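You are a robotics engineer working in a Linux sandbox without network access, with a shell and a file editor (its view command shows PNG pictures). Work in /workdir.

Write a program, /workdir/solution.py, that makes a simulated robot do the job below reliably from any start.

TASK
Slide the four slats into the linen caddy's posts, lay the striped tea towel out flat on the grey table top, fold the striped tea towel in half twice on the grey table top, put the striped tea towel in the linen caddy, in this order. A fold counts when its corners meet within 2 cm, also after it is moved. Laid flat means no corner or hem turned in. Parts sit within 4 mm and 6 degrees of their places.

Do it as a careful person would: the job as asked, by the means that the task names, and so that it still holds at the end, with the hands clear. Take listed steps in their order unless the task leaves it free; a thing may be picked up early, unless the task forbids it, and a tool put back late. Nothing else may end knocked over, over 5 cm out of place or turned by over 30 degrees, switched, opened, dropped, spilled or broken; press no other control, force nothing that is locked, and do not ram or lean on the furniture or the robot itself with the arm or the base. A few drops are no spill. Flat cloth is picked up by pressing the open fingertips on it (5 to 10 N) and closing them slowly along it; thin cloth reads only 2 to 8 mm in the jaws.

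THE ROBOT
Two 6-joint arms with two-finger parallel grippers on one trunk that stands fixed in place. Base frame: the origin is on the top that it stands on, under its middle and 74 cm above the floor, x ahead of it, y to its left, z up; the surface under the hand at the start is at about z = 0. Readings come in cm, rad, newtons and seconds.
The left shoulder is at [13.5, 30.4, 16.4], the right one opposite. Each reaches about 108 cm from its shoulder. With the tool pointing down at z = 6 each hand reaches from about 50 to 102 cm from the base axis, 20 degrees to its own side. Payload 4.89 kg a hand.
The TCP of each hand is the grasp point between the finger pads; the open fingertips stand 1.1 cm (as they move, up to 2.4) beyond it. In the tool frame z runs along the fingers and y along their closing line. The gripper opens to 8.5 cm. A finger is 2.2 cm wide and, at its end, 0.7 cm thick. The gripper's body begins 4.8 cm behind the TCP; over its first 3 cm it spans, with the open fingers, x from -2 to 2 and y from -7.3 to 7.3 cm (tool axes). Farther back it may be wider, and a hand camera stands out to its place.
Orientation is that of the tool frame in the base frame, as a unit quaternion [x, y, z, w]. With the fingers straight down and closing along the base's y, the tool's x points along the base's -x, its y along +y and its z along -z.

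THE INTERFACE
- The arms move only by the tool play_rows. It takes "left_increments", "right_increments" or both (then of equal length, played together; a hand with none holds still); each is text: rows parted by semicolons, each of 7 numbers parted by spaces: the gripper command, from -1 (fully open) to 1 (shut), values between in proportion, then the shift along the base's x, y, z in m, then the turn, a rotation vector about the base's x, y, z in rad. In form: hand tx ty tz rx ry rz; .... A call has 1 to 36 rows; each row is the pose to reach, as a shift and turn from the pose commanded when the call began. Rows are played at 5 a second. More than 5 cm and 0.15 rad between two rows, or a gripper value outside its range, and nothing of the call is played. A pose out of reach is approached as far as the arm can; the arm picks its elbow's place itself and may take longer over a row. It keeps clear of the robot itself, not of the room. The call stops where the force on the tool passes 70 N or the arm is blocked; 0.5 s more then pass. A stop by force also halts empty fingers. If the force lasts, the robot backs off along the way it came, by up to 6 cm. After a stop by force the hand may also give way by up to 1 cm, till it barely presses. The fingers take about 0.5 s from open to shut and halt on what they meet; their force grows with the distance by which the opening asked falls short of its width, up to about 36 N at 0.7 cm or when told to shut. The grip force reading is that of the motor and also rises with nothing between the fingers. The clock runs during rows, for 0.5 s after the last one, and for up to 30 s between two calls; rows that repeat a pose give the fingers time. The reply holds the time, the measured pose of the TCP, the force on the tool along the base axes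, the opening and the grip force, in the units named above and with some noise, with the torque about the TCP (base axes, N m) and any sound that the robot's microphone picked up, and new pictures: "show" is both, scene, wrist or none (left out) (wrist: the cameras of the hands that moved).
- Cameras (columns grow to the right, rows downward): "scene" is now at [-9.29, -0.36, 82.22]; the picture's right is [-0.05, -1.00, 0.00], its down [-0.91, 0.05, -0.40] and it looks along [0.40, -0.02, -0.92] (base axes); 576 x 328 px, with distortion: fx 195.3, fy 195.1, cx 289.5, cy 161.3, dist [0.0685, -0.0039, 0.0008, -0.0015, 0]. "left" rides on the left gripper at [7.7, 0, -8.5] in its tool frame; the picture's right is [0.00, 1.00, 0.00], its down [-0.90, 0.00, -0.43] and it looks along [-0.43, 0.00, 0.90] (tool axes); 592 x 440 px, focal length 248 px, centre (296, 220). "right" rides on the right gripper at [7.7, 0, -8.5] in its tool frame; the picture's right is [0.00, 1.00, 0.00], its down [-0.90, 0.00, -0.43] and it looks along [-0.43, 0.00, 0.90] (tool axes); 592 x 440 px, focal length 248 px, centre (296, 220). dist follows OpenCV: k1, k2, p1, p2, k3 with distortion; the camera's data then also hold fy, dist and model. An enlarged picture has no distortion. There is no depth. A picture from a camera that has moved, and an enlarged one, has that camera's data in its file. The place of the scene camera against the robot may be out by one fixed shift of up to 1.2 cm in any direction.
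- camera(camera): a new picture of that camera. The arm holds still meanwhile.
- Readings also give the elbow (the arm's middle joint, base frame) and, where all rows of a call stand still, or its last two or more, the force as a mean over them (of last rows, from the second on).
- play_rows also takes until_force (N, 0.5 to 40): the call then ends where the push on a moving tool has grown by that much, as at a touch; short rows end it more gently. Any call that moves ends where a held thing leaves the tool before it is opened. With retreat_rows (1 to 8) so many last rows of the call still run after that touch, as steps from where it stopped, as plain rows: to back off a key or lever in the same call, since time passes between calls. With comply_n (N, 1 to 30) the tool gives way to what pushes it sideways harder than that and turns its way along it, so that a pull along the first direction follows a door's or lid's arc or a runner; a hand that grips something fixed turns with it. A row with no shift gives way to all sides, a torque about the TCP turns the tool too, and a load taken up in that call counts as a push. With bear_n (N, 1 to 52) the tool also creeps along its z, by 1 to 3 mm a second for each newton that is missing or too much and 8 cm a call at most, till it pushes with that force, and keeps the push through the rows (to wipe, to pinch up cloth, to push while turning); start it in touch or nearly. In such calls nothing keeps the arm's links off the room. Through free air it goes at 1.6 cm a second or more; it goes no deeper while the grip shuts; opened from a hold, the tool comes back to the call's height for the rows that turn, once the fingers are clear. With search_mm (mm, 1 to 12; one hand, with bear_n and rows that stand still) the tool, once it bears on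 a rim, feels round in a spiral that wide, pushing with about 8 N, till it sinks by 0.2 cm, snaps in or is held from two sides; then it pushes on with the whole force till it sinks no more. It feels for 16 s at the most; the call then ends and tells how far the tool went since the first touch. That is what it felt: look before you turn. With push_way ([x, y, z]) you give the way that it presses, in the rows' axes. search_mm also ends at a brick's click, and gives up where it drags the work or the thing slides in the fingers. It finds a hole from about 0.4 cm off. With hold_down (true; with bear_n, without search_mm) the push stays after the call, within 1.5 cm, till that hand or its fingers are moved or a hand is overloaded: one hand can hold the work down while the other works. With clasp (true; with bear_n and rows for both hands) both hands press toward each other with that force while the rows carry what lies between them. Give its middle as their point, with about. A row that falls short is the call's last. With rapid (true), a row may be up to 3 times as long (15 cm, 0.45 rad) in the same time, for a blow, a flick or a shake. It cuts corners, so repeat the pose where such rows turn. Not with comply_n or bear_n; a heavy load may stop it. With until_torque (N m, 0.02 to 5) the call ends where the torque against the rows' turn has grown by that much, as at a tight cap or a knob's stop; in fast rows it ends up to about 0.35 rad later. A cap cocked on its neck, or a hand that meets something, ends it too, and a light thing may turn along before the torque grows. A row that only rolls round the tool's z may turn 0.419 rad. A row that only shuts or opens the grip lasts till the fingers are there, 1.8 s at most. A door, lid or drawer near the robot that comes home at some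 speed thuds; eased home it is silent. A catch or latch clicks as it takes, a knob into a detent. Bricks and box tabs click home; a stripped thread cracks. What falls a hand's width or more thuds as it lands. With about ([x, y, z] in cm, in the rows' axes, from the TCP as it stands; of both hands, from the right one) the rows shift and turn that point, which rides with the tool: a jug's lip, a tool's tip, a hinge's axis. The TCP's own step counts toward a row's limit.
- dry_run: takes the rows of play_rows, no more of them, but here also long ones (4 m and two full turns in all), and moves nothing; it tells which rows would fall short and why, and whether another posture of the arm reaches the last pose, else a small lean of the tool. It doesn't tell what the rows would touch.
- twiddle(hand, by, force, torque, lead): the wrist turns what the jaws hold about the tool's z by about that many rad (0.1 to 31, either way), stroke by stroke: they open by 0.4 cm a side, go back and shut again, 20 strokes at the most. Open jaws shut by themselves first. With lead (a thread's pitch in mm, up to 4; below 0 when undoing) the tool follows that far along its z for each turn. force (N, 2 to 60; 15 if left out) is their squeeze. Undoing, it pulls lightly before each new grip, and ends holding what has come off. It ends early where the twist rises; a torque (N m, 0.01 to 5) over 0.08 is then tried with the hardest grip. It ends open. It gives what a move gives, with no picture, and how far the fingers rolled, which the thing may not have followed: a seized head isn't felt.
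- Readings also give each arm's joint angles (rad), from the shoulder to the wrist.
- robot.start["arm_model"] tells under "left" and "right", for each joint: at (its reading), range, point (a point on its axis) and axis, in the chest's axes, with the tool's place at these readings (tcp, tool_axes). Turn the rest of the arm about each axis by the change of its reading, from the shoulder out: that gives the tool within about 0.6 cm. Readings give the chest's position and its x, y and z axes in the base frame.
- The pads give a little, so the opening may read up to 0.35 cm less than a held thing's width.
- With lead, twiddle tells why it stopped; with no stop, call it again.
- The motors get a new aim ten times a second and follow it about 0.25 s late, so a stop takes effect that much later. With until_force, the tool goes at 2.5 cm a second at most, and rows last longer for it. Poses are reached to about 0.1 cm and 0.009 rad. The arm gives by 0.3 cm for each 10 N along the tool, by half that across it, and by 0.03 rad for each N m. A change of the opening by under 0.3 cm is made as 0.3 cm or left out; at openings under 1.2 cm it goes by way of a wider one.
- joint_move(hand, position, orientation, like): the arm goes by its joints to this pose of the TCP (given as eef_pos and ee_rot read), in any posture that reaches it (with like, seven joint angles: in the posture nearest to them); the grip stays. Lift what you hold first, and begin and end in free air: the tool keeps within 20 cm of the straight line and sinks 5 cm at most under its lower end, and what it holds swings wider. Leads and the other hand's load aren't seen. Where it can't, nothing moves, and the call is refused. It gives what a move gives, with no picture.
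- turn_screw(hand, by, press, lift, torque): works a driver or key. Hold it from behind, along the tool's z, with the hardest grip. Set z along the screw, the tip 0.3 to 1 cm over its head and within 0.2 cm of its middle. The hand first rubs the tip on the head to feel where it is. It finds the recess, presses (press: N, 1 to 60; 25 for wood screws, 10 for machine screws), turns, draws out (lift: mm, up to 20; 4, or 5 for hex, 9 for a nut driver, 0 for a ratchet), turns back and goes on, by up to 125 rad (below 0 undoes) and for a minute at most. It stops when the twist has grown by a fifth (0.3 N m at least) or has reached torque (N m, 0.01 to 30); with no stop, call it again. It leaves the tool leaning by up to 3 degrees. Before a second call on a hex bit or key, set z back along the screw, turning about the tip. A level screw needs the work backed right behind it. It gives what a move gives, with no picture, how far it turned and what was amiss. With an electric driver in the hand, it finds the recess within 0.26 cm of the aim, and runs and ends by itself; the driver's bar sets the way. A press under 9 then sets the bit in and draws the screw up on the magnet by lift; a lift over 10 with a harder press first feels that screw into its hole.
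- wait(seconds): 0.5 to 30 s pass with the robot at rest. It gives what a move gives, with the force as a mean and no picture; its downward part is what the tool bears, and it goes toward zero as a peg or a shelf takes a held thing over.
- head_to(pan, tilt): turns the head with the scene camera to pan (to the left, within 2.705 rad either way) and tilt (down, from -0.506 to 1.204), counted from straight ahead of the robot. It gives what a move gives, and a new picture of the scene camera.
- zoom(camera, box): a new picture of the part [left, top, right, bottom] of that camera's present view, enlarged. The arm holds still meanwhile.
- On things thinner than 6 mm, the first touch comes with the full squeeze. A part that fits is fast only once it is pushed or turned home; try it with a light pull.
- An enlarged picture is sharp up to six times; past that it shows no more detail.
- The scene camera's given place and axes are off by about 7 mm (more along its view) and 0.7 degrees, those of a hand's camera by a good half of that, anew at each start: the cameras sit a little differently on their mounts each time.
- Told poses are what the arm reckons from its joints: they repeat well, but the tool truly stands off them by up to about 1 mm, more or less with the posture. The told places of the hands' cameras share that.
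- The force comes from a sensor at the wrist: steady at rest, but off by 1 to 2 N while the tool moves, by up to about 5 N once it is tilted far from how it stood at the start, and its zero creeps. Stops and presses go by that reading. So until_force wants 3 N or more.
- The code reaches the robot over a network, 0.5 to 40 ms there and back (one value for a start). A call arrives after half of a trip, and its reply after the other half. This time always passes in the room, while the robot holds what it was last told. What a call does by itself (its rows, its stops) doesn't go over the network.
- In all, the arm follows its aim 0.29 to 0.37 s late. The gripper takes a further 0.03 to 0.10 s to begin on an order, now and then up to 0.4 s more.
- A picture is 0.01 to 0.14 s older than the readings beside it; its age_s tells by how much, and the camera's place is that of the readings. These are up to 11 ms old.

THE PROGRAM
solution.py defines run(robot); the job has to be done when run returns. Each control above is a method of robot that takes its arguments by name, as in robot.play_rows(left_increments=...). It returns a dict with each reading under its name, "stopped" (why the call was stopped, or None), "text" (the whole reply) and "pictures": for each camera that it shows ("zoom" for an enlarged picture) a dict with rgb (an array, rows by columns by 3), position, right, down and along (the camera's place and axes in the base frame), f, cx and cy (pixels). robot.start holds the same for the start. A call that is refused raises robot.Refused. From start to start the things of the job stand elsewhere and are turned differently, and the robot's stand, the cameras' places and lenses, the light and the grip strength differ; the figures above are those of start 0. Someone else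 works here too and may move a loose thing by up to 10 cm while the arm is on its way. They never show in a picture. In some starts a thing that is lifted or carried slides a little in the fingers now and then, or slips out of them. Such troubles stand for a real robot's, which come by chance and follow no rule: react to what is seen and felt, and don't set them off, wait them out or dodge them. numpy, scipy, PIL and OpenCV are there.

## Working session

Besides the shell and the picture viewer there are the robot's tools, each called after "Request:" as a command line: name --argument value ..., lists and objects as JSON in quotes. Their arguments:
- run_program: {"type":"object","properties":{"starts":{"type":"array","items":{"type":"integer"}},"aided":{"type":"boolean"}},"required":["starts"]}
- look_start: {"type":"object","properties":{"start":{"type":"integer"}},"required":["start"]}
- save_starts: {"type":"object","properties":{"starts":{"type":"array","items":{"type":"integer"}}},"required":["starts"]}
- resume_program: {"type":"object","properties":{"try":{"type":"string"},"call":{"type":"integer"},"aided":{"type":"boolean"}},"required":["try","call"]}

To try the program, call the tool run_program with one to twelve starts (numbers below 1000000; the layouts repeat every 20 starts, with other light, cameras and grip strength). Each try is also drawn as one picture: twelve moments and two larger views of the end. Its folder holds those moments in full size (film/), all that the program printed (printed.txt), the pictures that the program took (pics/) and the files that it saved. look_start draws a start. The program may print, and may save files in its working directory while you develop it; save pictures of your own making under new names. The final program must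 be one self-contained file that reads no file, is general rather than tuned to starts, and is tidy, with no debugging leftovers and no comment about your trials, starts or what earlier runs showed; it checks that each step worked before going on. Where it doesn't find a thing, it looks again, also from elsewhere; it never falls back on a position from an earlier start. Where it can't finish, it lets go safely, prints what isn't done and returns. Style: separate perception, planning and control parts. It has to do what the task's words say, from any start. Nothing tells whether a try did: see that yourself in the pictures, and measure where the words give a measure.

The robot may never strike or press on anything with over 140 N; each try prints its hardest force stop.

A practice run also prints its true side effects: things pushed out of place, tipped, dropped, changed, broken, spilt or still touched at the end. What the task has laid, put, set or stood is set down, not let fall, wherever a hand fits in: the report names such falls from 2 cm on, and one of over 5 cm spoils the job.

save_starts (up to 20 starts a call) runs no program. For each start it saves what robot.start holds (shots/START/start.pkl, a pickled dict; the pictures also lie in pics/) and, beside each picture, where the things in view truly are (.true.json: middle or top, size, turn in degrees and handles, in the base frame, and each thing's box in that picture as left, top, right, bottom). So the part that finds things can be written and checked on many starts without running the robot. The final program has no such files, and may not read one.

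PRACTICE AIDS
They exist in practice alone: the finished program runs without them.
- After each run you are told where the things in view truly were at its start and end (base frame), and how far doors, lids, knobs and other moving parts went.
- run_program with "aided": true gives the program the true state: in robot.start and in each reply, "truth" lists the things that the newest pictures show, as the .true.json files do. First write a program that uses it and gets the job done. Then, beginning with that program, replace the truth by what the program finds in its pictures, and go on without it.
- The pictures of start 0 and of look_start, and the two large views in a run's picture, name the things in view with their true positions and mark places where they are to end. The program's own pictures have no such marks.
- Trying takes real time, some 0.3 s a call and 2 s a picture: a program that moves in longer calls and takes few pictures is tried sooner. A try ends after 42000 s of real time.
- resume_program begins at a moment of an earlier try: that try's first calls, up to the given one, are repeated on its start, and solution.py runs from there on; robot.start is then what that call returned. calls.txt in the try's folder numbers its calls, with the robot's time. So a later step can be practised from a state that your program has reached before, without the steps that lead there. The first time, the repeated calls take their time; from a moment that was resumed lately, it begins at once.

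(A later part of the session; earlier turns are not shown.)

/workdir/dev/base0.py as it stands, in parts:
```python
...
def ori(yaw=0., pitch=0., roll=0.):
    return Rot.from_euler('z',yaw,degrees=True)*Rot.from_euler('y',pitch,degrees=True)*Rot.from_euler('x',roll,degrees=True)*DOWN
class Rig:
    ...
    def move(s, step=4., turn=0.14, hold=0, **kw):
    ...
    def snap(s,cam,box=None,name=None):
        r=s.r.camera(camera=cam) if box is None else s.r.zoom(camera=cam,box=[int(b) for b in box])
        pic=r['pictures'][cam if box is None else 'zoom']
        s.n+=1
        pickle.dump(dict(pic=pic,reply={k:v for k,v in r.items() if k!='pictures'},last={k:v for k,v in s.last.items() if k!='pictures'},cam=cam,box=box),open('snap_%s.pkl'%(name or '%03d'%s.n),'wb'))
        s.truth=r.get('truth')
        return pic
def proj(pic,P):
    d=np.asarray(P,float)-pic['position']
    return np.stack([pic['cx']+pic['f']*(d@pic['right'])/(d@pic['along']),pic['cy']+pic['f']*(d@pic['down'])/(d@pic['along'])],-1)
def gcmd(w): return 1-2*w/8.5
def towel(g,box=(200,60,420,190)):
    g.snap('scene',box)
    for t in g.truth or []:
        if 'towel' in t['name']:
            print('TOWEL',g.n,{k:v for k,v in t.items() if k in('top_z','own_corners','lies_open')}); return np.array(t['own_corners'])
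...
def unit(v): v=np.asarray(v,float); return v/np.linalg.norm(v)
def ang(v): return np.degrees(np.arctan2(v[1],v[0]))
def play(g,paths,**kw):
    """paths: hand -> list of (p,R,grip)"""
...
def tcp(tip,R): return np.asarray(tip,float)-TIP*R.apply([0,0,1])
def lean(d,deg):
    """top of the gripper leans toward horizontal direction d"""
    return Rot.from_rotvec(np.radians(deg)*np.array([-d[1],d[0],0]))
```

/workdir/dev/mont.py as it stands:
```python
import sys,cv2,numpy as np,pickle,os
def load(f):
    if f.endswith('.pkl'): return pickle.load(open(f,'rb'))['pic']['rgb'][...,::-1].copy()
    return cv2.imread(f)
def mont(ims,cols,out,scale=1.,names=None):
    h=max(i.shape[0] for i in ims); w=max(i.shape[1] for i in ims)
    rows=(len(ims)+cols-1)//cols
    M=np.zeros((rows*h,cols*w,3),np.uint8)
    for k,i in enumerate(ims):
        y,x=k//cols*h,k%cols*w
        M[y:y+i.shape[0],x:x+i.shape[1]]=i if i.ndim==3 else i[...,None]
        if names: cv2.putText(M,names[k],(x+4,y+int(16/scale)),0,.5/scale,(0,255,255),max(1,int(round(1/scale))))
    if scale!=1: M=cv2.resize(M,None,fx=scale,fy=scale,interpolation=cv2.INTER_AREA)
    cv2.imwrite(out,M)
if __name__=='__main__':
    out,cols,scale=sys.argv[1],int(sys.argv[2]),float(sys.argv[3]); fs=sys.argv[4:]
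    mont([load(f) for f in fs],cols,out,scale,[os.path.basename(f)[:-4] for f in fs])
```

Request:
resume_program --try "006_start1" --call 74 --aided true

```text
start 1: the program ran to its end; ended at 132 s after 30 calls; force stops 0; side effects: none; picture: runs/007_start1/film.png
truly, at the start (base frame, cm): linen caddy middle [46.4, 8.1, 3.2], turned 91.0 degrees; long green slat middle [46.7, 23.8, 3.3], turned -177.0 degrees; short green slat middle [46.6, 27.2, 3.3], turned -177.0 degrees; short green slat middle [46.4, 30.5, 3.3], turned -177.0 degrees; long green slat middle [46.2, 33.9, 3.3], turned -177.0 degrees; striped tea towel middle [44.3, -27.4, 2.1], its own corners [[32.4, -29.8, 0.1], [35.9, -20.3, 0.1], [41.0, -20.1, 0.1], [53.1, -34.0, 0.1]], 21% lying open; grey table top top [27.0, -11.0, 0.0], turned 90.0 degrees; linen caddy top [46.4, 8.1, 0.8], turned 91.0 degrees; slat rack middle [46.5, 28.9, 1.1], turned 93.0 degrees
truly, at the end (base frame, cm): linen caddy middle [46.4, 8.1, 3.2], turned 91.0 degrees; long green slat middle [46.7, 23.8, 3.3], turned -177.0 degrees; striped tea towel middle [53.2, -33.4, 0.3], its own corners [[62.7, -10.6, 0.6], [60.1, -10.9, 0.1], [57.9, -55.7, 0.1], [61.4, -55.4, 0.1]], 55% lying open; grey table top top [27.0, -11.0, 0.0], turned 90.0 degrees; linen caddy top [46.4, 8.1, 0.8], turned 91.0 degrees
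3] F [-0.1, 0.2, 0.1] op 3.43 0.0
STOP stopped in row 4 (left hand): the force on the tool changed by as much as was asked; the commanded pose now lies on the row's line, as far along as the tool got
t=99.7 left cmd [ 30.67 -11.23   2.47] is [30.67, -11.23, 2.47] F [-0.5, 0.6, 1.5] op 3.43 0.1
STOP None
t=106.4 left cmd [ 30.69 -11.27   2.55] is [30.69, -11.27, 2.55] F [0.3, -1.2, 9.0] op 0.32 7.9
t=108.6 right cmd [ 29.53 -53.23   7.  ] is [29.5, -53.19, 7.03] F [-0.1, 0.7, -0.1] op 3.43 0.0
t=109.7 right cmd [ 29.53 -53.23   3.1 ] is [29.54, -53.22, 3.11] F [0.9, 0.1, -0.1] op 3.43 0.1
STOP stopped in row 4 (right hand): the force on the tool changed by as much as was asked; the commanded pose now lies on the row's line, as far along as the tool got
t=111.1 right cmd [ 29.56 -53.24   2.49] is [29.56, -53.24, 2.49] F [0.7, 0.6, 1.3] op 3.43 0.0
STOP None
t=122.2 right cmd [ 29.52 -53.19   2.59] is [29.52, -53.19, 2.59] F [-0.3, 2.0, 0.2] op 0.24 6.6
t=124.8 left cmd [ 45.   -11.53  14.89] is [44.99, -11.58, 14.85] F [0.0, 0.1, -0.7] op 0.27 6.0
t=124.8 right cmd [ 43.98 -53.66  15.  ] is [44.04, -53.73, 14.75] F [-0.1, 0.4, -0.3] op 0.24 7.4
TOWEL 6 {'top_z': 15.0, 'own_corners': [[44.3, -10.2, 12.6], [58.5, -11.0, 0.6], [58.0, -55.9, 0.1], [44.1, -53.4, 15.0]], 'lies_open': 0.56}
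t=127.3 left cmd [ 59.27 -11.82   2.91] is [59.19, -11.8, 2.99] F [-0.5, 0.1, 0.3] op 0.27 6.1
t=127.3 right cmd [ 58.44 -54.09   3.35] is [58.49, -54.17, 3.07] F [0.2, 0.4, 0.2] op 0.24 7.1
TOWEL 9 {'top_z': 3.3, 'own_corners': [[57.9, -10.4, 1.1], [59.7, -10.9, 0.1], [58.0, -55.8, 0.1], [58.5, -53.8, 3.3]], 'lies_open': 0.47}
t=128.5 left cmd [ 59.27 -11.82   2.91] is [59.22, -11.82, 3.0] F [-0.1, 0.1, 2.4] op 2.52 0.0
t=128.5 right cmd [ 58.44 -54.09   3.35] is [58.49, -54.17, 3.06] F [0.2, 0.3, 0.2] op 2.57 0.1
TOWEL 14 {'top_z': 3.3, 'own_corners': [[56.7, -11.4, 1.5], [60.1, -11.0, 0.1], [57.9, -55.7, 0.1], [59.6, -54.5, 3.3]], 'lies_open': 0.52}
t=130.0 left cmd [ 61.27 -11.82   5.91] is [61.26, -11.78, 5.91] F [-0.1, -0.3, -0.6] op 2.48 0.1
t=130.0 right cmd [ 60.44 -54.09   6.35] is [60.43, -54.16, 6.07] F [-0.3, 0.2, -0.4] op 2.57 0.0
t=131.7 left cmd [ 52. -15.  20.] is [52.0, -14.97, 19.98] F [0.1, 0.5, -0.4] op 2.48 0.0
t=131.7 right cmd [ 52. -50.  20.] is [52.02, -50.0, 19.73] F [0.9, 0.3, -0.6] op 2.57 0.1
TOWEL 15 {'top_z': 1.7, 'own_corners': [[62.7, -10.6, 0.6], [60.1, -10.9, 0.1], [57.9, -55.7, 0.1], [61.4, -55.4, 0.1]], 'lies_open': 0.55}
114.12051129341125
```

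```bash
cd /workdir; cat runs/007_start1/calls.txt | tail -31 | tr '\n' ';';  python3 dev/mont.py v/a.png 4 .75 runs/007_start1/snap_00[234578].pkl runs/007_start1/snap_01[012367].pkl
```

```text
74 94.8 s camera;75 94.8 s zoom;76 97.2 s play_rows;77 98.3 s play_rows;78 99.7 s play_rows;79 99.7 s camera;80 106.4 s play_rows;81 106.4 s camera;82 108.6 s play_rows;83 109.7 s play_rows;84 111.1 s play_rows;85 111.1 s camera;86 122.2 s play_rows;87 122.2 s camera;88 124.8 s play_rows;89 124.8 s zoom;90 124.8 s camera;91 124.8 s camera;92 127.3 s play_rows;93 127.3 s zoom;94 127.3 s camera;95 127.3 s camera;96 128.5 s play_rows;97 128.5 s camera;98 128.5 s camera;99 128.5 s zoom;100 130.0 s play_rows;101 131.7 s play_rows;102 131.7 s zoom;103 131.7 s camera;104 131.8 s camera;
```

View /workdir/v/a.png

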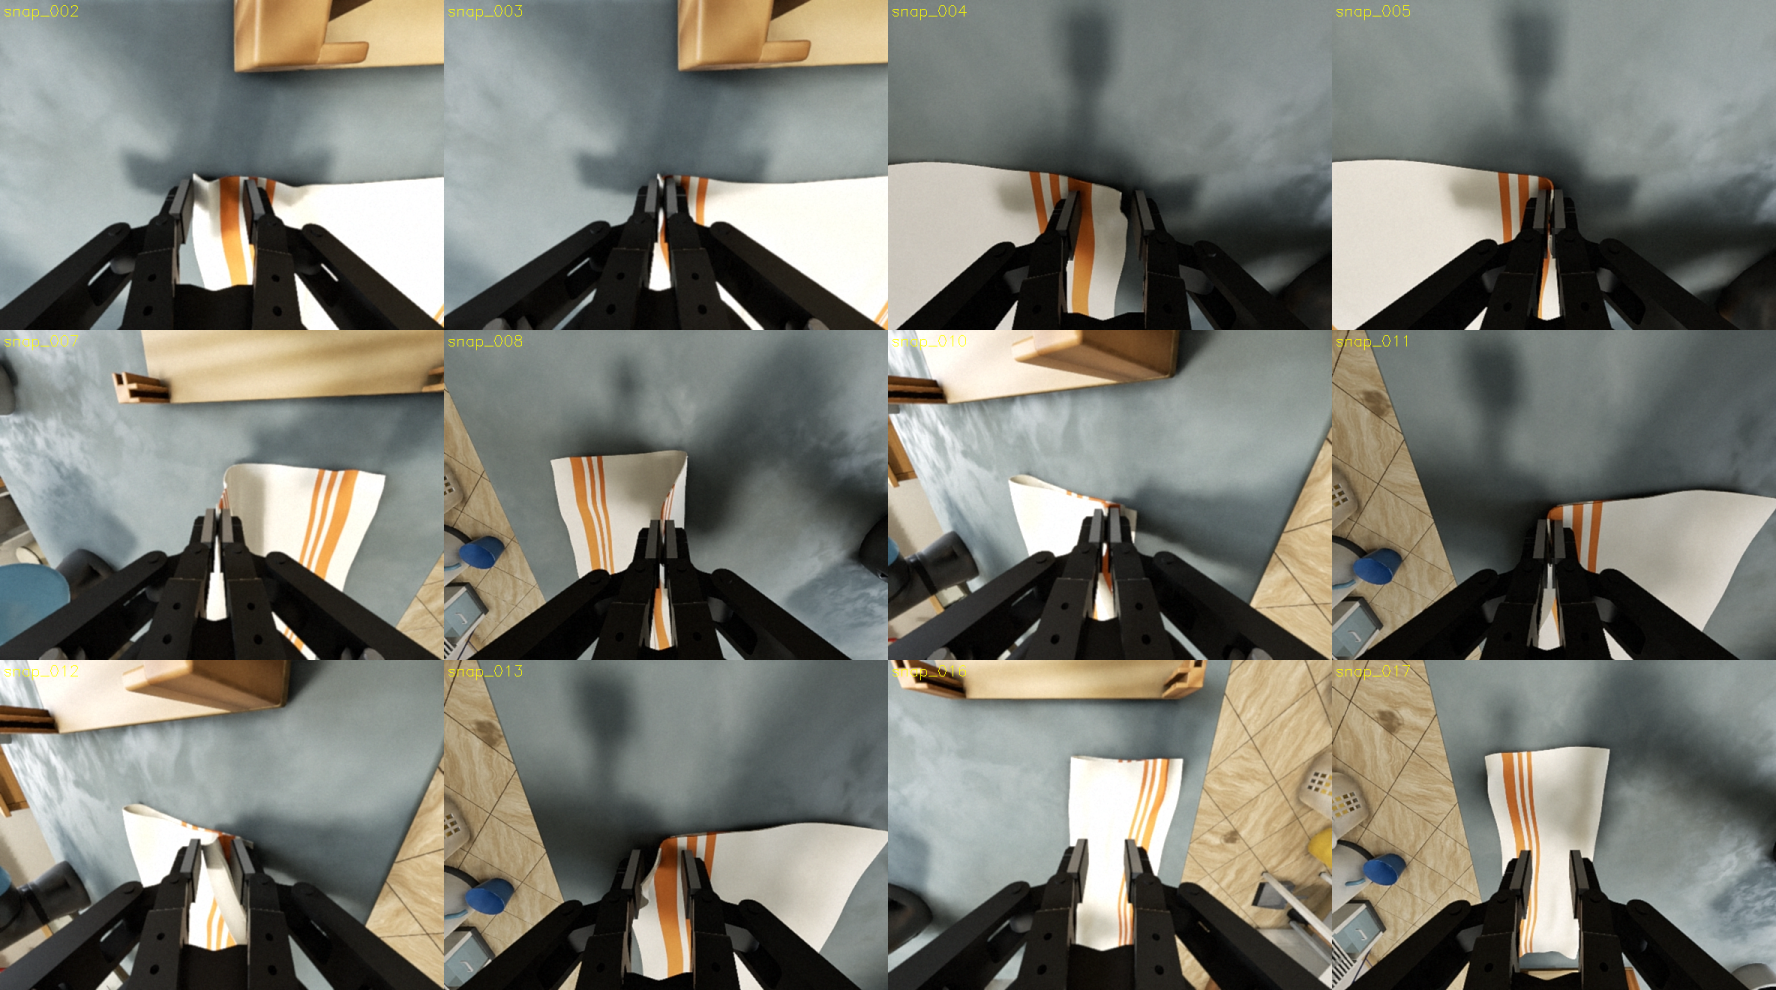

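```bash
cd /workdir && cat >> dev/base0.py <<'EOF'
def pinch2(g,S,Y,w=3.5,dz=.22,n=6,snap=True,z0=7,zs=3.1):
    g.move(**{h:([*S[h],z0],ori(Y[h]),gcmd(w)) for h in S})
    g.move(**{h:([*S[h],zs],) for h in S},step=2)
    for h in S: g.move(**{h:([*S[h],1.],)},step=.3,until_force=4)
    P={h:[(g.p[h]+[0,0,-dz],g.R[h],gcmd(w))]+[(g.p[h]+[0,0,-dz+.06*(k+1)/n+.02*(k%2)],g.R[h],gcmd(w*(1-(k+1)/n))) for k in range(n)] for h in S}
    play(g,P)
    if snap:
        for h in S: g.snap(h)
def fold(g,S,T,Y,n,H,zend=.7,L=0,N=18,w=2.5):
    P={h:[] for h in S}
    for h in S:
        for s in np.linspace(0,1,N+1)[1:]:
            xy=S[h]+(T[h]-S[h])*(1-np.cos(np.pi*s))/2; z=.2+H*np.sin(np.pi*s)**1.5+zend*s
            R=lean(n,L*s)*ori(Y[h]); P[h].append((tcp([*xy,z],R),R,1))
    play(g,{h:P[h][:N//2] for h in P}); towel(g)
    for h in S: g.snap(h)
    play(g,{h:P[h][N//2:] for h in P}); towel(g)
    g.move(**{h:(None,None,gcmd(w)) for h in S})
    for h in S: g.snap(h)
    play(g,{h:[(g.p[h]+[*(n*a),b],g.R[h],g.g[h]) for a,b in((.5,.3),(2,.4),(3.5,.4),(5,.4),(6,1),(6,4))] for h in S})
EOF
cat > dev/e6.py <<'EOF'
def run(robot):
    g=Rig(robot); t0=time.time()
    C=towel(g)
    NL,FL,FR,NR=C[:,:2]
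    e=unit(NR-NL); n=np.array([-e[1],e[0]])
    S={'left':NL+1.3*e+1.0*n,'right':NR-1.3*e+1.0*n}; T={'left':FL+1.3*e-3.3*n,'right':FR-1.3*e-3.3*n}
    Y={'left':ang(n)-90,'right':ang(n)+90}
    pinch2(g,S,Y)
    fold(g,S,T,Y,n,11)
    g.move(left=([40,10,20],ori(0)),right=([42,-50,20],ori(0))); C=towel(g); g.snap('right')
    print(time.time()-t0)
    Lc=(C[0,:2]+C[1,:2])/2; Rc=(C[2,:2]+C[3,:2])/2
    e=unit(Lc-Rc); n=np.array([-e[1],e[0]])
    S={'right':Rc+6.5*n+1.3*e}; T={'right':Lc+6.5*n-3.8*e}; Y={'right':ang(e)-90}
    pinch2(g,S,Y,w=4.2,zs=3.4)
    fold(g,S,T,Y,e,16,zend=1.,N=22)
    g.move(right=([42,-22,20],ori(0),-1)); C=towel(g); g.snap('right')
    print(time.time()-t0)
EOF
cat dev/base0.py dev/e6.py > solution.py
```

```text
(no output)
```

Request:
resume_program --try "006_start1" --call 74 --aided true

```text
start 1: the program ran to its end; ended at 138 s after 37 calls; force stops 0; side effects: none; picture: runs/008_start1/film.png
truly, at the start (base frame, cm): linen caddy middle [46.4, 8.1, 3.2], turned 91.0 degrees; long green slat middle [46.7, 23.8, 3.3], turned -177.0 degrees; short green slat middle [46.6, 27.2, 3.3], turned -177.0 degrees; short green slat middle [46.4, 30.5, 3.3], turned -177.0 degrees; long green slat middle [46.2, 33.9, 3.3], turned -177.0 degrees; striped tea towel middle [44.3, -27.4, 2.1], its own corners [[32.4, -29.8, 0.1], [35.9, -20.3, 0.1], [41.0, -20.1, 0.1], [53.1, -34.0, 0.1]], 21% lying open; grey table top top [27.0, -11.0, 0.0], turned 90.0 degrees; linen caddy top [46.4, 8.1, 0.8], turned 91.0 degrees; slat rack middle [46.5, 28.9, 1.1], turned 93.0 degrees
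truly, at the end (base frame, cm): linen caddy middle [46.4, 8.1, 3.2], turned 91.0 degrees; long green slat middle [46.7, 23.8, 3.3], turned -177.0 degrees; short green slat middle [46.6, 27.2, 3.3], turned -177.0 degrees; short green slat middle [46.4, 30.5, 3.3], turned -177.0 degrees; long green slat middle [46.2, 33.9, 3.3], turned -177.0 degrees; striped tea towel middle [52.2, -21.8, 0.6], its own corners [[60.4, -11.8, 0.6], [58.8, -12.0, 0.1], [58.3, -10.8, 1.4], [59.4, -10.5, 2.2]], 27% lying open; grey table top top [27.0, -11.0, 0.0], turned 90.0 degrees; linen caddy top [46.4, 8.1, 0.8], turned 91.0 degrees; slat rack middle [46.5, 28.9, 1.1], turned 93.0 degrees
7 -11.71   3.35] is [55.12, -11.76, 3.4] F [-0.5, 0.1, 0.2] op 0.24 44.0
t=108.7 right cmd [ 55.64 -54.01   3.35] is [55.68, -54.01, 3.35] F [0.6, 0.4, 0.4] op 0.24 43.4
TOWEL 7 {'top_z': 3.2, 'own_corners': [[55.1, -10.5, 1.0], [59.0, -10.8, 0.1], [57.9, -55.7, 0.1], [55.7, -53.9, 3.2]], 'lies_open': 0.49}
t=109.8 left cmd [ 55.07 -11.71   3.35] is [55.12, -11.76, 3.39] F [-0.3, 0.2, -0.1] op 2.52 0.2
t=109.8 right cmd [ 55.64 -54.01   3.35] is [55.68, -54.01, 3.34] F [0.4, 0.2, 0.4] op 2.52 0.0
t=111.7 left cmd [ 61.06 -11.87   7.35] is [61.11, -11.82, 7.37] F [-0.4, 0.5, 0.0] op 2.52 0.1
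t=111.7 right cmd [ 61.63 -54.17   7.35] is [61.68, -54.17, 7.36] F [0.7, 0.4, -0.3] op 2.52 0.0
t=114.8 left cmd [40. 10. 20.] is [40.01, 10.0, 20.04] F [0.0, 0.1, -0.2] op 2.52 0.0
t=114.8 right cmd [ 42. -50.  20.] is [42.01, -49.98, 20.0] F [0.2, 0.4, -1.0] op 2.52 0.1
TOWEL 10 {'top_z': 1.8, 'own_corners': [[59.9, -10.5, 1.5], [58.9, -10.8, 0.1], [58.0, -55.7, 0.1], [58.5, -55.1, 0.1]], 'lies_open': 0.51}
51.11338806152344
t=116.5 right cmd [ 51.79 -53.93   7.  ] is [51.79, -53.94, 7.0] F [0.9, 0.5, -0.1] op 4.2 0.1
t=117.6 right cmd [ 51.79 -53.93   3.4 ] is [51.79, -53.93, 3.39] F [0.4, 0.6, 0.0] op 4.2 0.0
STOP stopped in row 6 (right hand): the force on the tool changed by as much as was asked; the commanded pose now lies on the row's line, as far along as the tool got
t=119.2 right cmd [ 51.81 -53.98   2.45] is [51.81, -53.98, 2.45] F [0.2, 0.4, 0.7] op 4.2 0.4
t=126.5 right cmd [ 51.81 -53.98   2.31] is [51.86, -53.93, 2.62] F [1.4, 0.9, 7.8] op 0.77 8.1
t=129.5 right cmd [ 52.3  -34.11  19.15] is [52.27, -34.07, 19.13] F [-0.4, -0.5, -0.6] op 0.41 44.0
TOWEL 13 {'top_z': 19.3, 'own_corners': [[59.8, -11.8, 1.5], [58.8, -12.0, 0.1], [55.7, -35.9, 17.8], [56.7, -36.9, 18.6]], 'lies_open': 0.29}
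t=132.4 right cmd [ 52.8  -14.28   3.65] is [52.78, -14.23, 3.84] F [-0.9, 0.3, 5.6] op 0.41 43.5
TOWEL 15 {'top_z': 5.1, 'own_corners': [[59.9, -11.7, 1.4], [58.8, -12.0, 0.1], [56.5, -16.0, 2.6], [57.5, -16.8, 3.2]], 'lies_open': 0.24}
t=134.4 right cmd [ 52.8  -14.28   3.65] is [52.75, -14.21, 3.92] F [0.5, 0.1, -0.1] op 2.52 0.0
t=136.3 right cmd [52.96 -8.28  7.65] is [52.92, -8.27, 7.59] F [0.1, 0.4, -1.1] op 2.52 0.1
t=138.2 right cmd [ 42. -22.  20.] is [41.93, -21.99, 19.93] F [0.2, 1.0, -0.5] op 8.52 0.1
TOWEL 17 {'top_z': 3.5, 'own_corners': [[60.4, -11.8, 0.6], [58.8, -12.0, 0.1], [58.3, -10.8, 1.4], [59.4, -10.5, 2.2]], 'lies_open': 0.27}
128.4192774295807
```

```bash
cd /workdir; head -16 runs/008_start1/printed.txt | cut -c1-200; cat runs/008_start1/calls.txt | tail -38 | tr '\n' ';';  python3 dev/mont.py v/a.png 4 .75 runs/008_start1/snap_00[2389].pkl runs/008_start1/snap_01[01245678].pkl
```

```text
TOWEL 1 {'top_z': 1.8, 'own_corners': [[29.7, -9.9, 0.3], [58.4, -10.5, 0.6], [58.9, -55.4, 0.1], [28.5, -54.5, 1.0]], 'lies_open': 0.96}
t=97.0 left cmd [ 30.66 -11.23   7.  ] is [30.65, -11.2, 6.98] F [-0.2, 0.2, 0.3] op 3.64 0.1
t=97.0 right cmd [ 29.53 -53.23   7.  ] is [29.56, -53.24, 7.01] F [0.4, 0.2, 0.2] op 3.43 0.1
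t=98.1 left cmd [ 30.66 -11.23   3.1 ] is [30.7, -11.24, 3.11] F [-0.3, 0.2, 0.6] op 3.64 0.0
t=98.1 right cmd [ 29.53 -53.23   3.1 ] is [29.58, -53.26, 3.14] F [-0.1, 0.2, -0.5] op 3.43 0.1
STOP stopped in row 5 (left hand): the force on the tool changed by as much as was asked; the commanded pose now lies on the row's line, as far along as the tool got
t=99.7 left cmd [ 30.69 -11.23   2.47] is [30.69, -11.23, 2.47] F [-0.1, 0.7, 1.5] op 3.64 0.0
STOP stopped in row 5 (right hand): the force on the tool changed by as much as was asked; the commanded pose now lies on the row's line, as far along as the tool got
t=101.2 right cmd [ 29.58 -53.22   2.49] is [29.58, -53.22, 2.49] F [0.6, 0.5, 1.2] op 3.43 0.3
t=103.6 left cmd [ 30.69 -11.23   2.33] is [30.66, -11.26, 2.55] F [-1.0, 0.4, 4.2] op 0.24 43.7
t=103.6 right cmd [ 29.58 -53.22   2.35] is [29.66, -53.3, 2.56] F [2.0, 0.3, 6.2] op 0.24 43.9
t=106.1 left cmd [ 42.87 -11.47  14.  ] is [42.9, -11.5, 14.03] F [-0.6, 0.1, -0.4] op 0.24 43.7
t=106.1 right cmd [ 42.59 -53.62  14.  ] is [42.55, -53.63, 13.92] F [-0.2, 0.9, -0.5] op 0.24 43.5
TOWEL 4 {'top_z': 13.8, 'own_corners': [[42.9, -10.2, 11.6], [58.2, -10.8, 0.6], [57.9, -55.7, 0.1], [42.6, -53.5, 13.8]], 'lies_open': 0.59}
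t=108.7 left cmd [ 55.07 -11.71   3.35] is [55.12, -11.76, 3.4] F [-0.5, 0.1, 0.2] op 0.24 44.0
t=108.7 right cmd [ 55.64 -54.01   3.35] is [55.68, -54.01, 3.35] F [0.6, 0.4, 0.4] op 0.24 43.4
74 94.8 s camera;75 94.8 s zoom;76 97.0 s play_rows;77 98.1 s play_rows;78 99.7 s play_rows;79 101.2 s play_rows;80 103.6 s play_rows;81 103.6 s camera;82 103.6 s camera;83 106.1 s play_rows;84 106.1 s zoom;85 106.1 s camera;86 106.2 s camera;87 108.7 s play_rows;88 108.7 s zoom;89 109.8 s play_rows;90 109.8 s camera;91 109.8 s camera;92 111.7 s play_rows;93 114.8 s play_rows;94 114.8 s zoom;95 114.8 s camera;96 116.5 s play_rows;97 117.6 s play_rows;98 119.2 s play_rows;99 126.5 s play_rows;100 126.5 s camera;101 129.5 s play_rows;102 129.5 s zoom;103 129.5 s camera;104 132.4 s play_rows;105 132.4 s zoom;106 134.4 s play_rows;107 134.4 s camera;108 136.3 s play_rows;109 138.2 s play_rows;110 138.2 s zoom;111 138.2 s camera;
```

View /workdir/v/a.png

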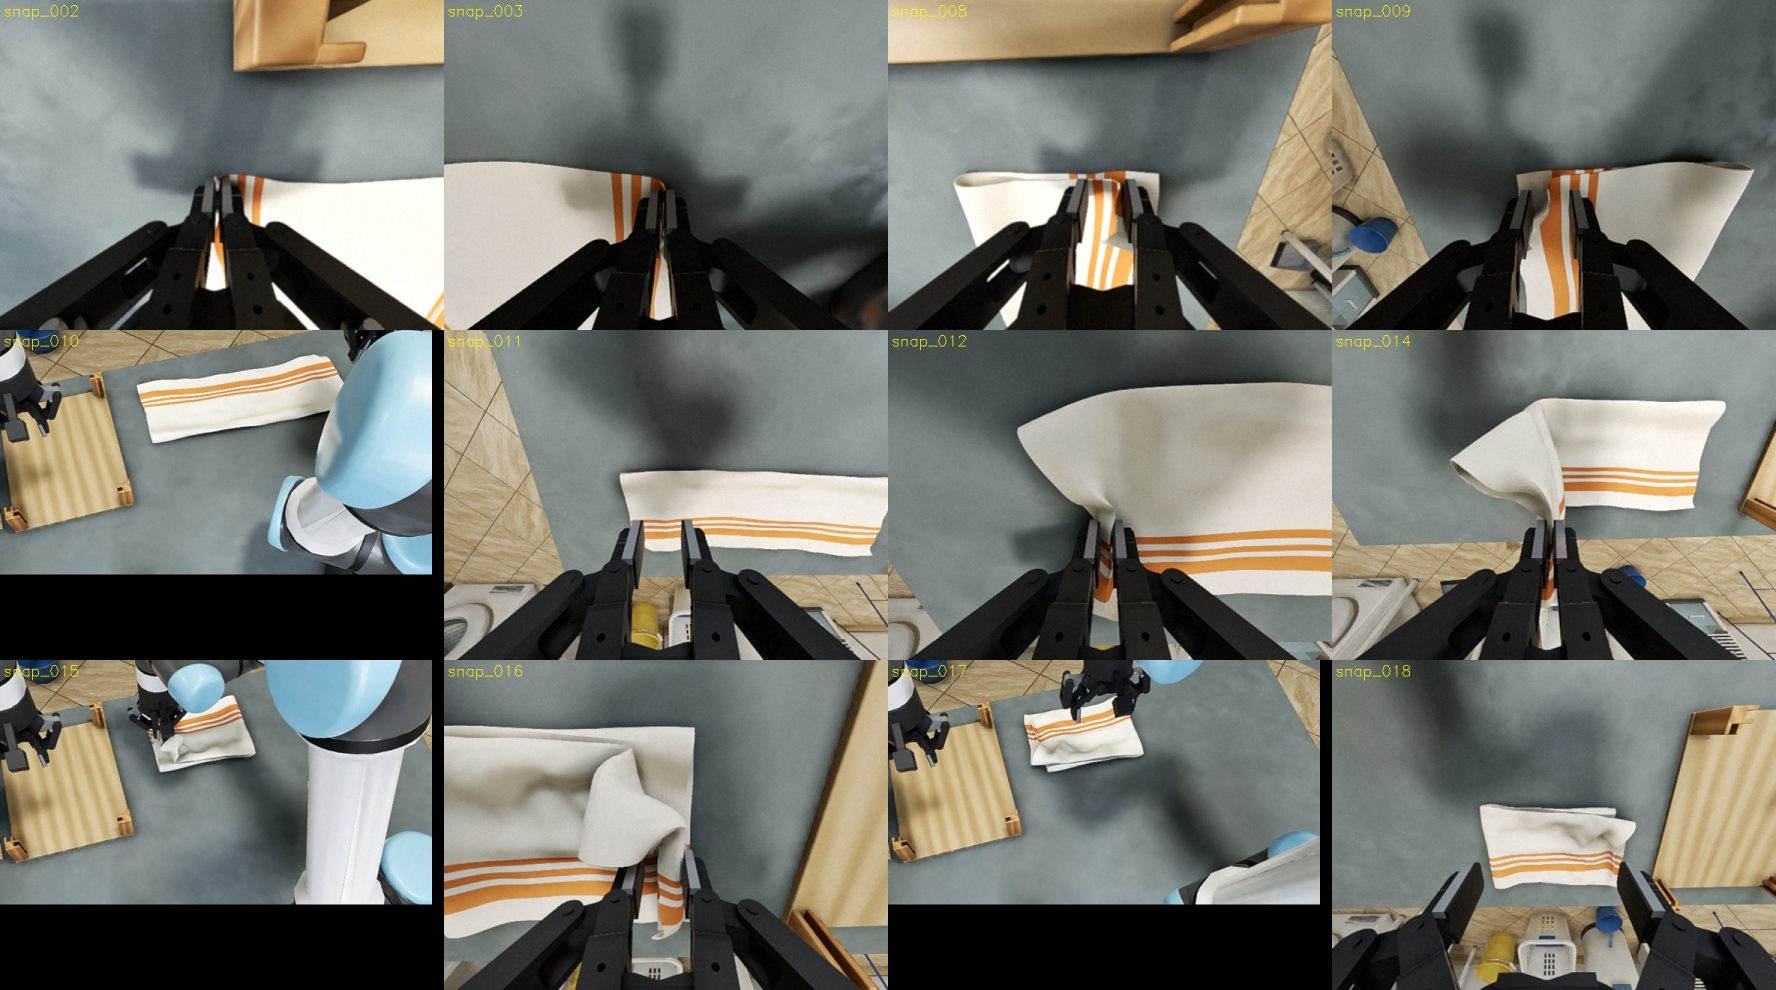

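```bash
cd /workdir && cat >> dev/base0.py <<'EOF'
def campose(g,h):
    R=Rot.from_quat(g.last[h+'_ee_rot'])
    return dict(position=np.array(g.last[h+'_eef_pos'])+R.apply([7.7,0,-8.5]),right=R.apply([0,1,0]),down=R.apply([-.9028,0,-.43]),along=R.apply([-.43,0,.9028]),f=g.r.start['pictures'][h]['f'],cx=296,cy=220)
def zoomon(g,h,P,name=None,pic=None):
    uv=proj(pic or campose(g,h),P); W,H=(576,328) if h=='scene' else (592,440)
    a=np.clip(uv.min(0)-6,0,[W,H]); b=np.clip(uv.max(0)+6,0,[W,H])
    return g.snap(h,[*a,*b],name)
def boxpts(c,sx,sy,z=6.4): return np.array([[c[0]+a*sx/2,c[1]+b*sy/2,k] for a in(-1,1) for b in(-1,1) for k in(0,z)])
def viewpose(target,yaw,pitch,dist,roll=0):
    R=ori(yaw,pitch,roll); d=R.apply([-np.sin(.15),0,np.cos(.15)])
    return np.array(target)-dist*d-R.apply([7.7,0,-8.5]),R
EOF
cat > dev/e7.py <<'EOF'
def run(robot):
    g=Rig(robot); t0=time.time(); print('T0',t0)
    T={t['name']:t for t in robot.start['truth'] if 'centre' in t}
    c=np.array(T['linen caddy']['centre']); k=np.array(T['slat rack']['centre']); w=np.array(T['striped tea towel']['centre'])
    g.move(left=([58,30,36],ori(0)),right=([58,-12,36],ori(0)))
    sc=g.snap('scene',None,'scene0'); zoomon(g,'scene',boxpts([45,-8],56,120),'scene1',sc)
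    B=boxpts(c,33,27)
    g.move(left=viewpose(c,0,0,42),right=viewpose(w+[0,-12,0],0,8,46)); zoomon(g,'left',B,'L0'); zoomon(g,'right',boxpts(w+[0,-5,0],44,60,0),'W0');zoomon(g,'right',boxpts(w,28,26,0),'W1')
    g.move(left=viewpose(c,-90,-12,38)); zoomon(g,'left',B,'L1')
    g.move(left=viewpose(c,-150,-12,40)); zoomon(g,'left',B,'L2')
    g.move(left=viewpose(k,-90,8,24)); zoomon(g,'left',boxpts(k,31,16),'K0')
    g.move(left=viewpose(k,0,8,38)); zoomon(g,'left',boxpts(k,31,16),'K1')
    g.move(left=([45,42,25],ori(0)),right=viewpose(c,0,0,42)); zoomon(g,'right',B,'R0')
    g.move(right=viewpose(c,140,-12,40)); zoomon(g,'right',B,'R1')
    g.move(right=viewpose(c+[0,0,3],60,-40,44)); zoomon(g,'right',boxpts(c,33,27,13),'R2')
    print('T1',time.time())
EOF
cat dev/base0.py dev/e7.py > solution.py
```

```text
(no output)
```

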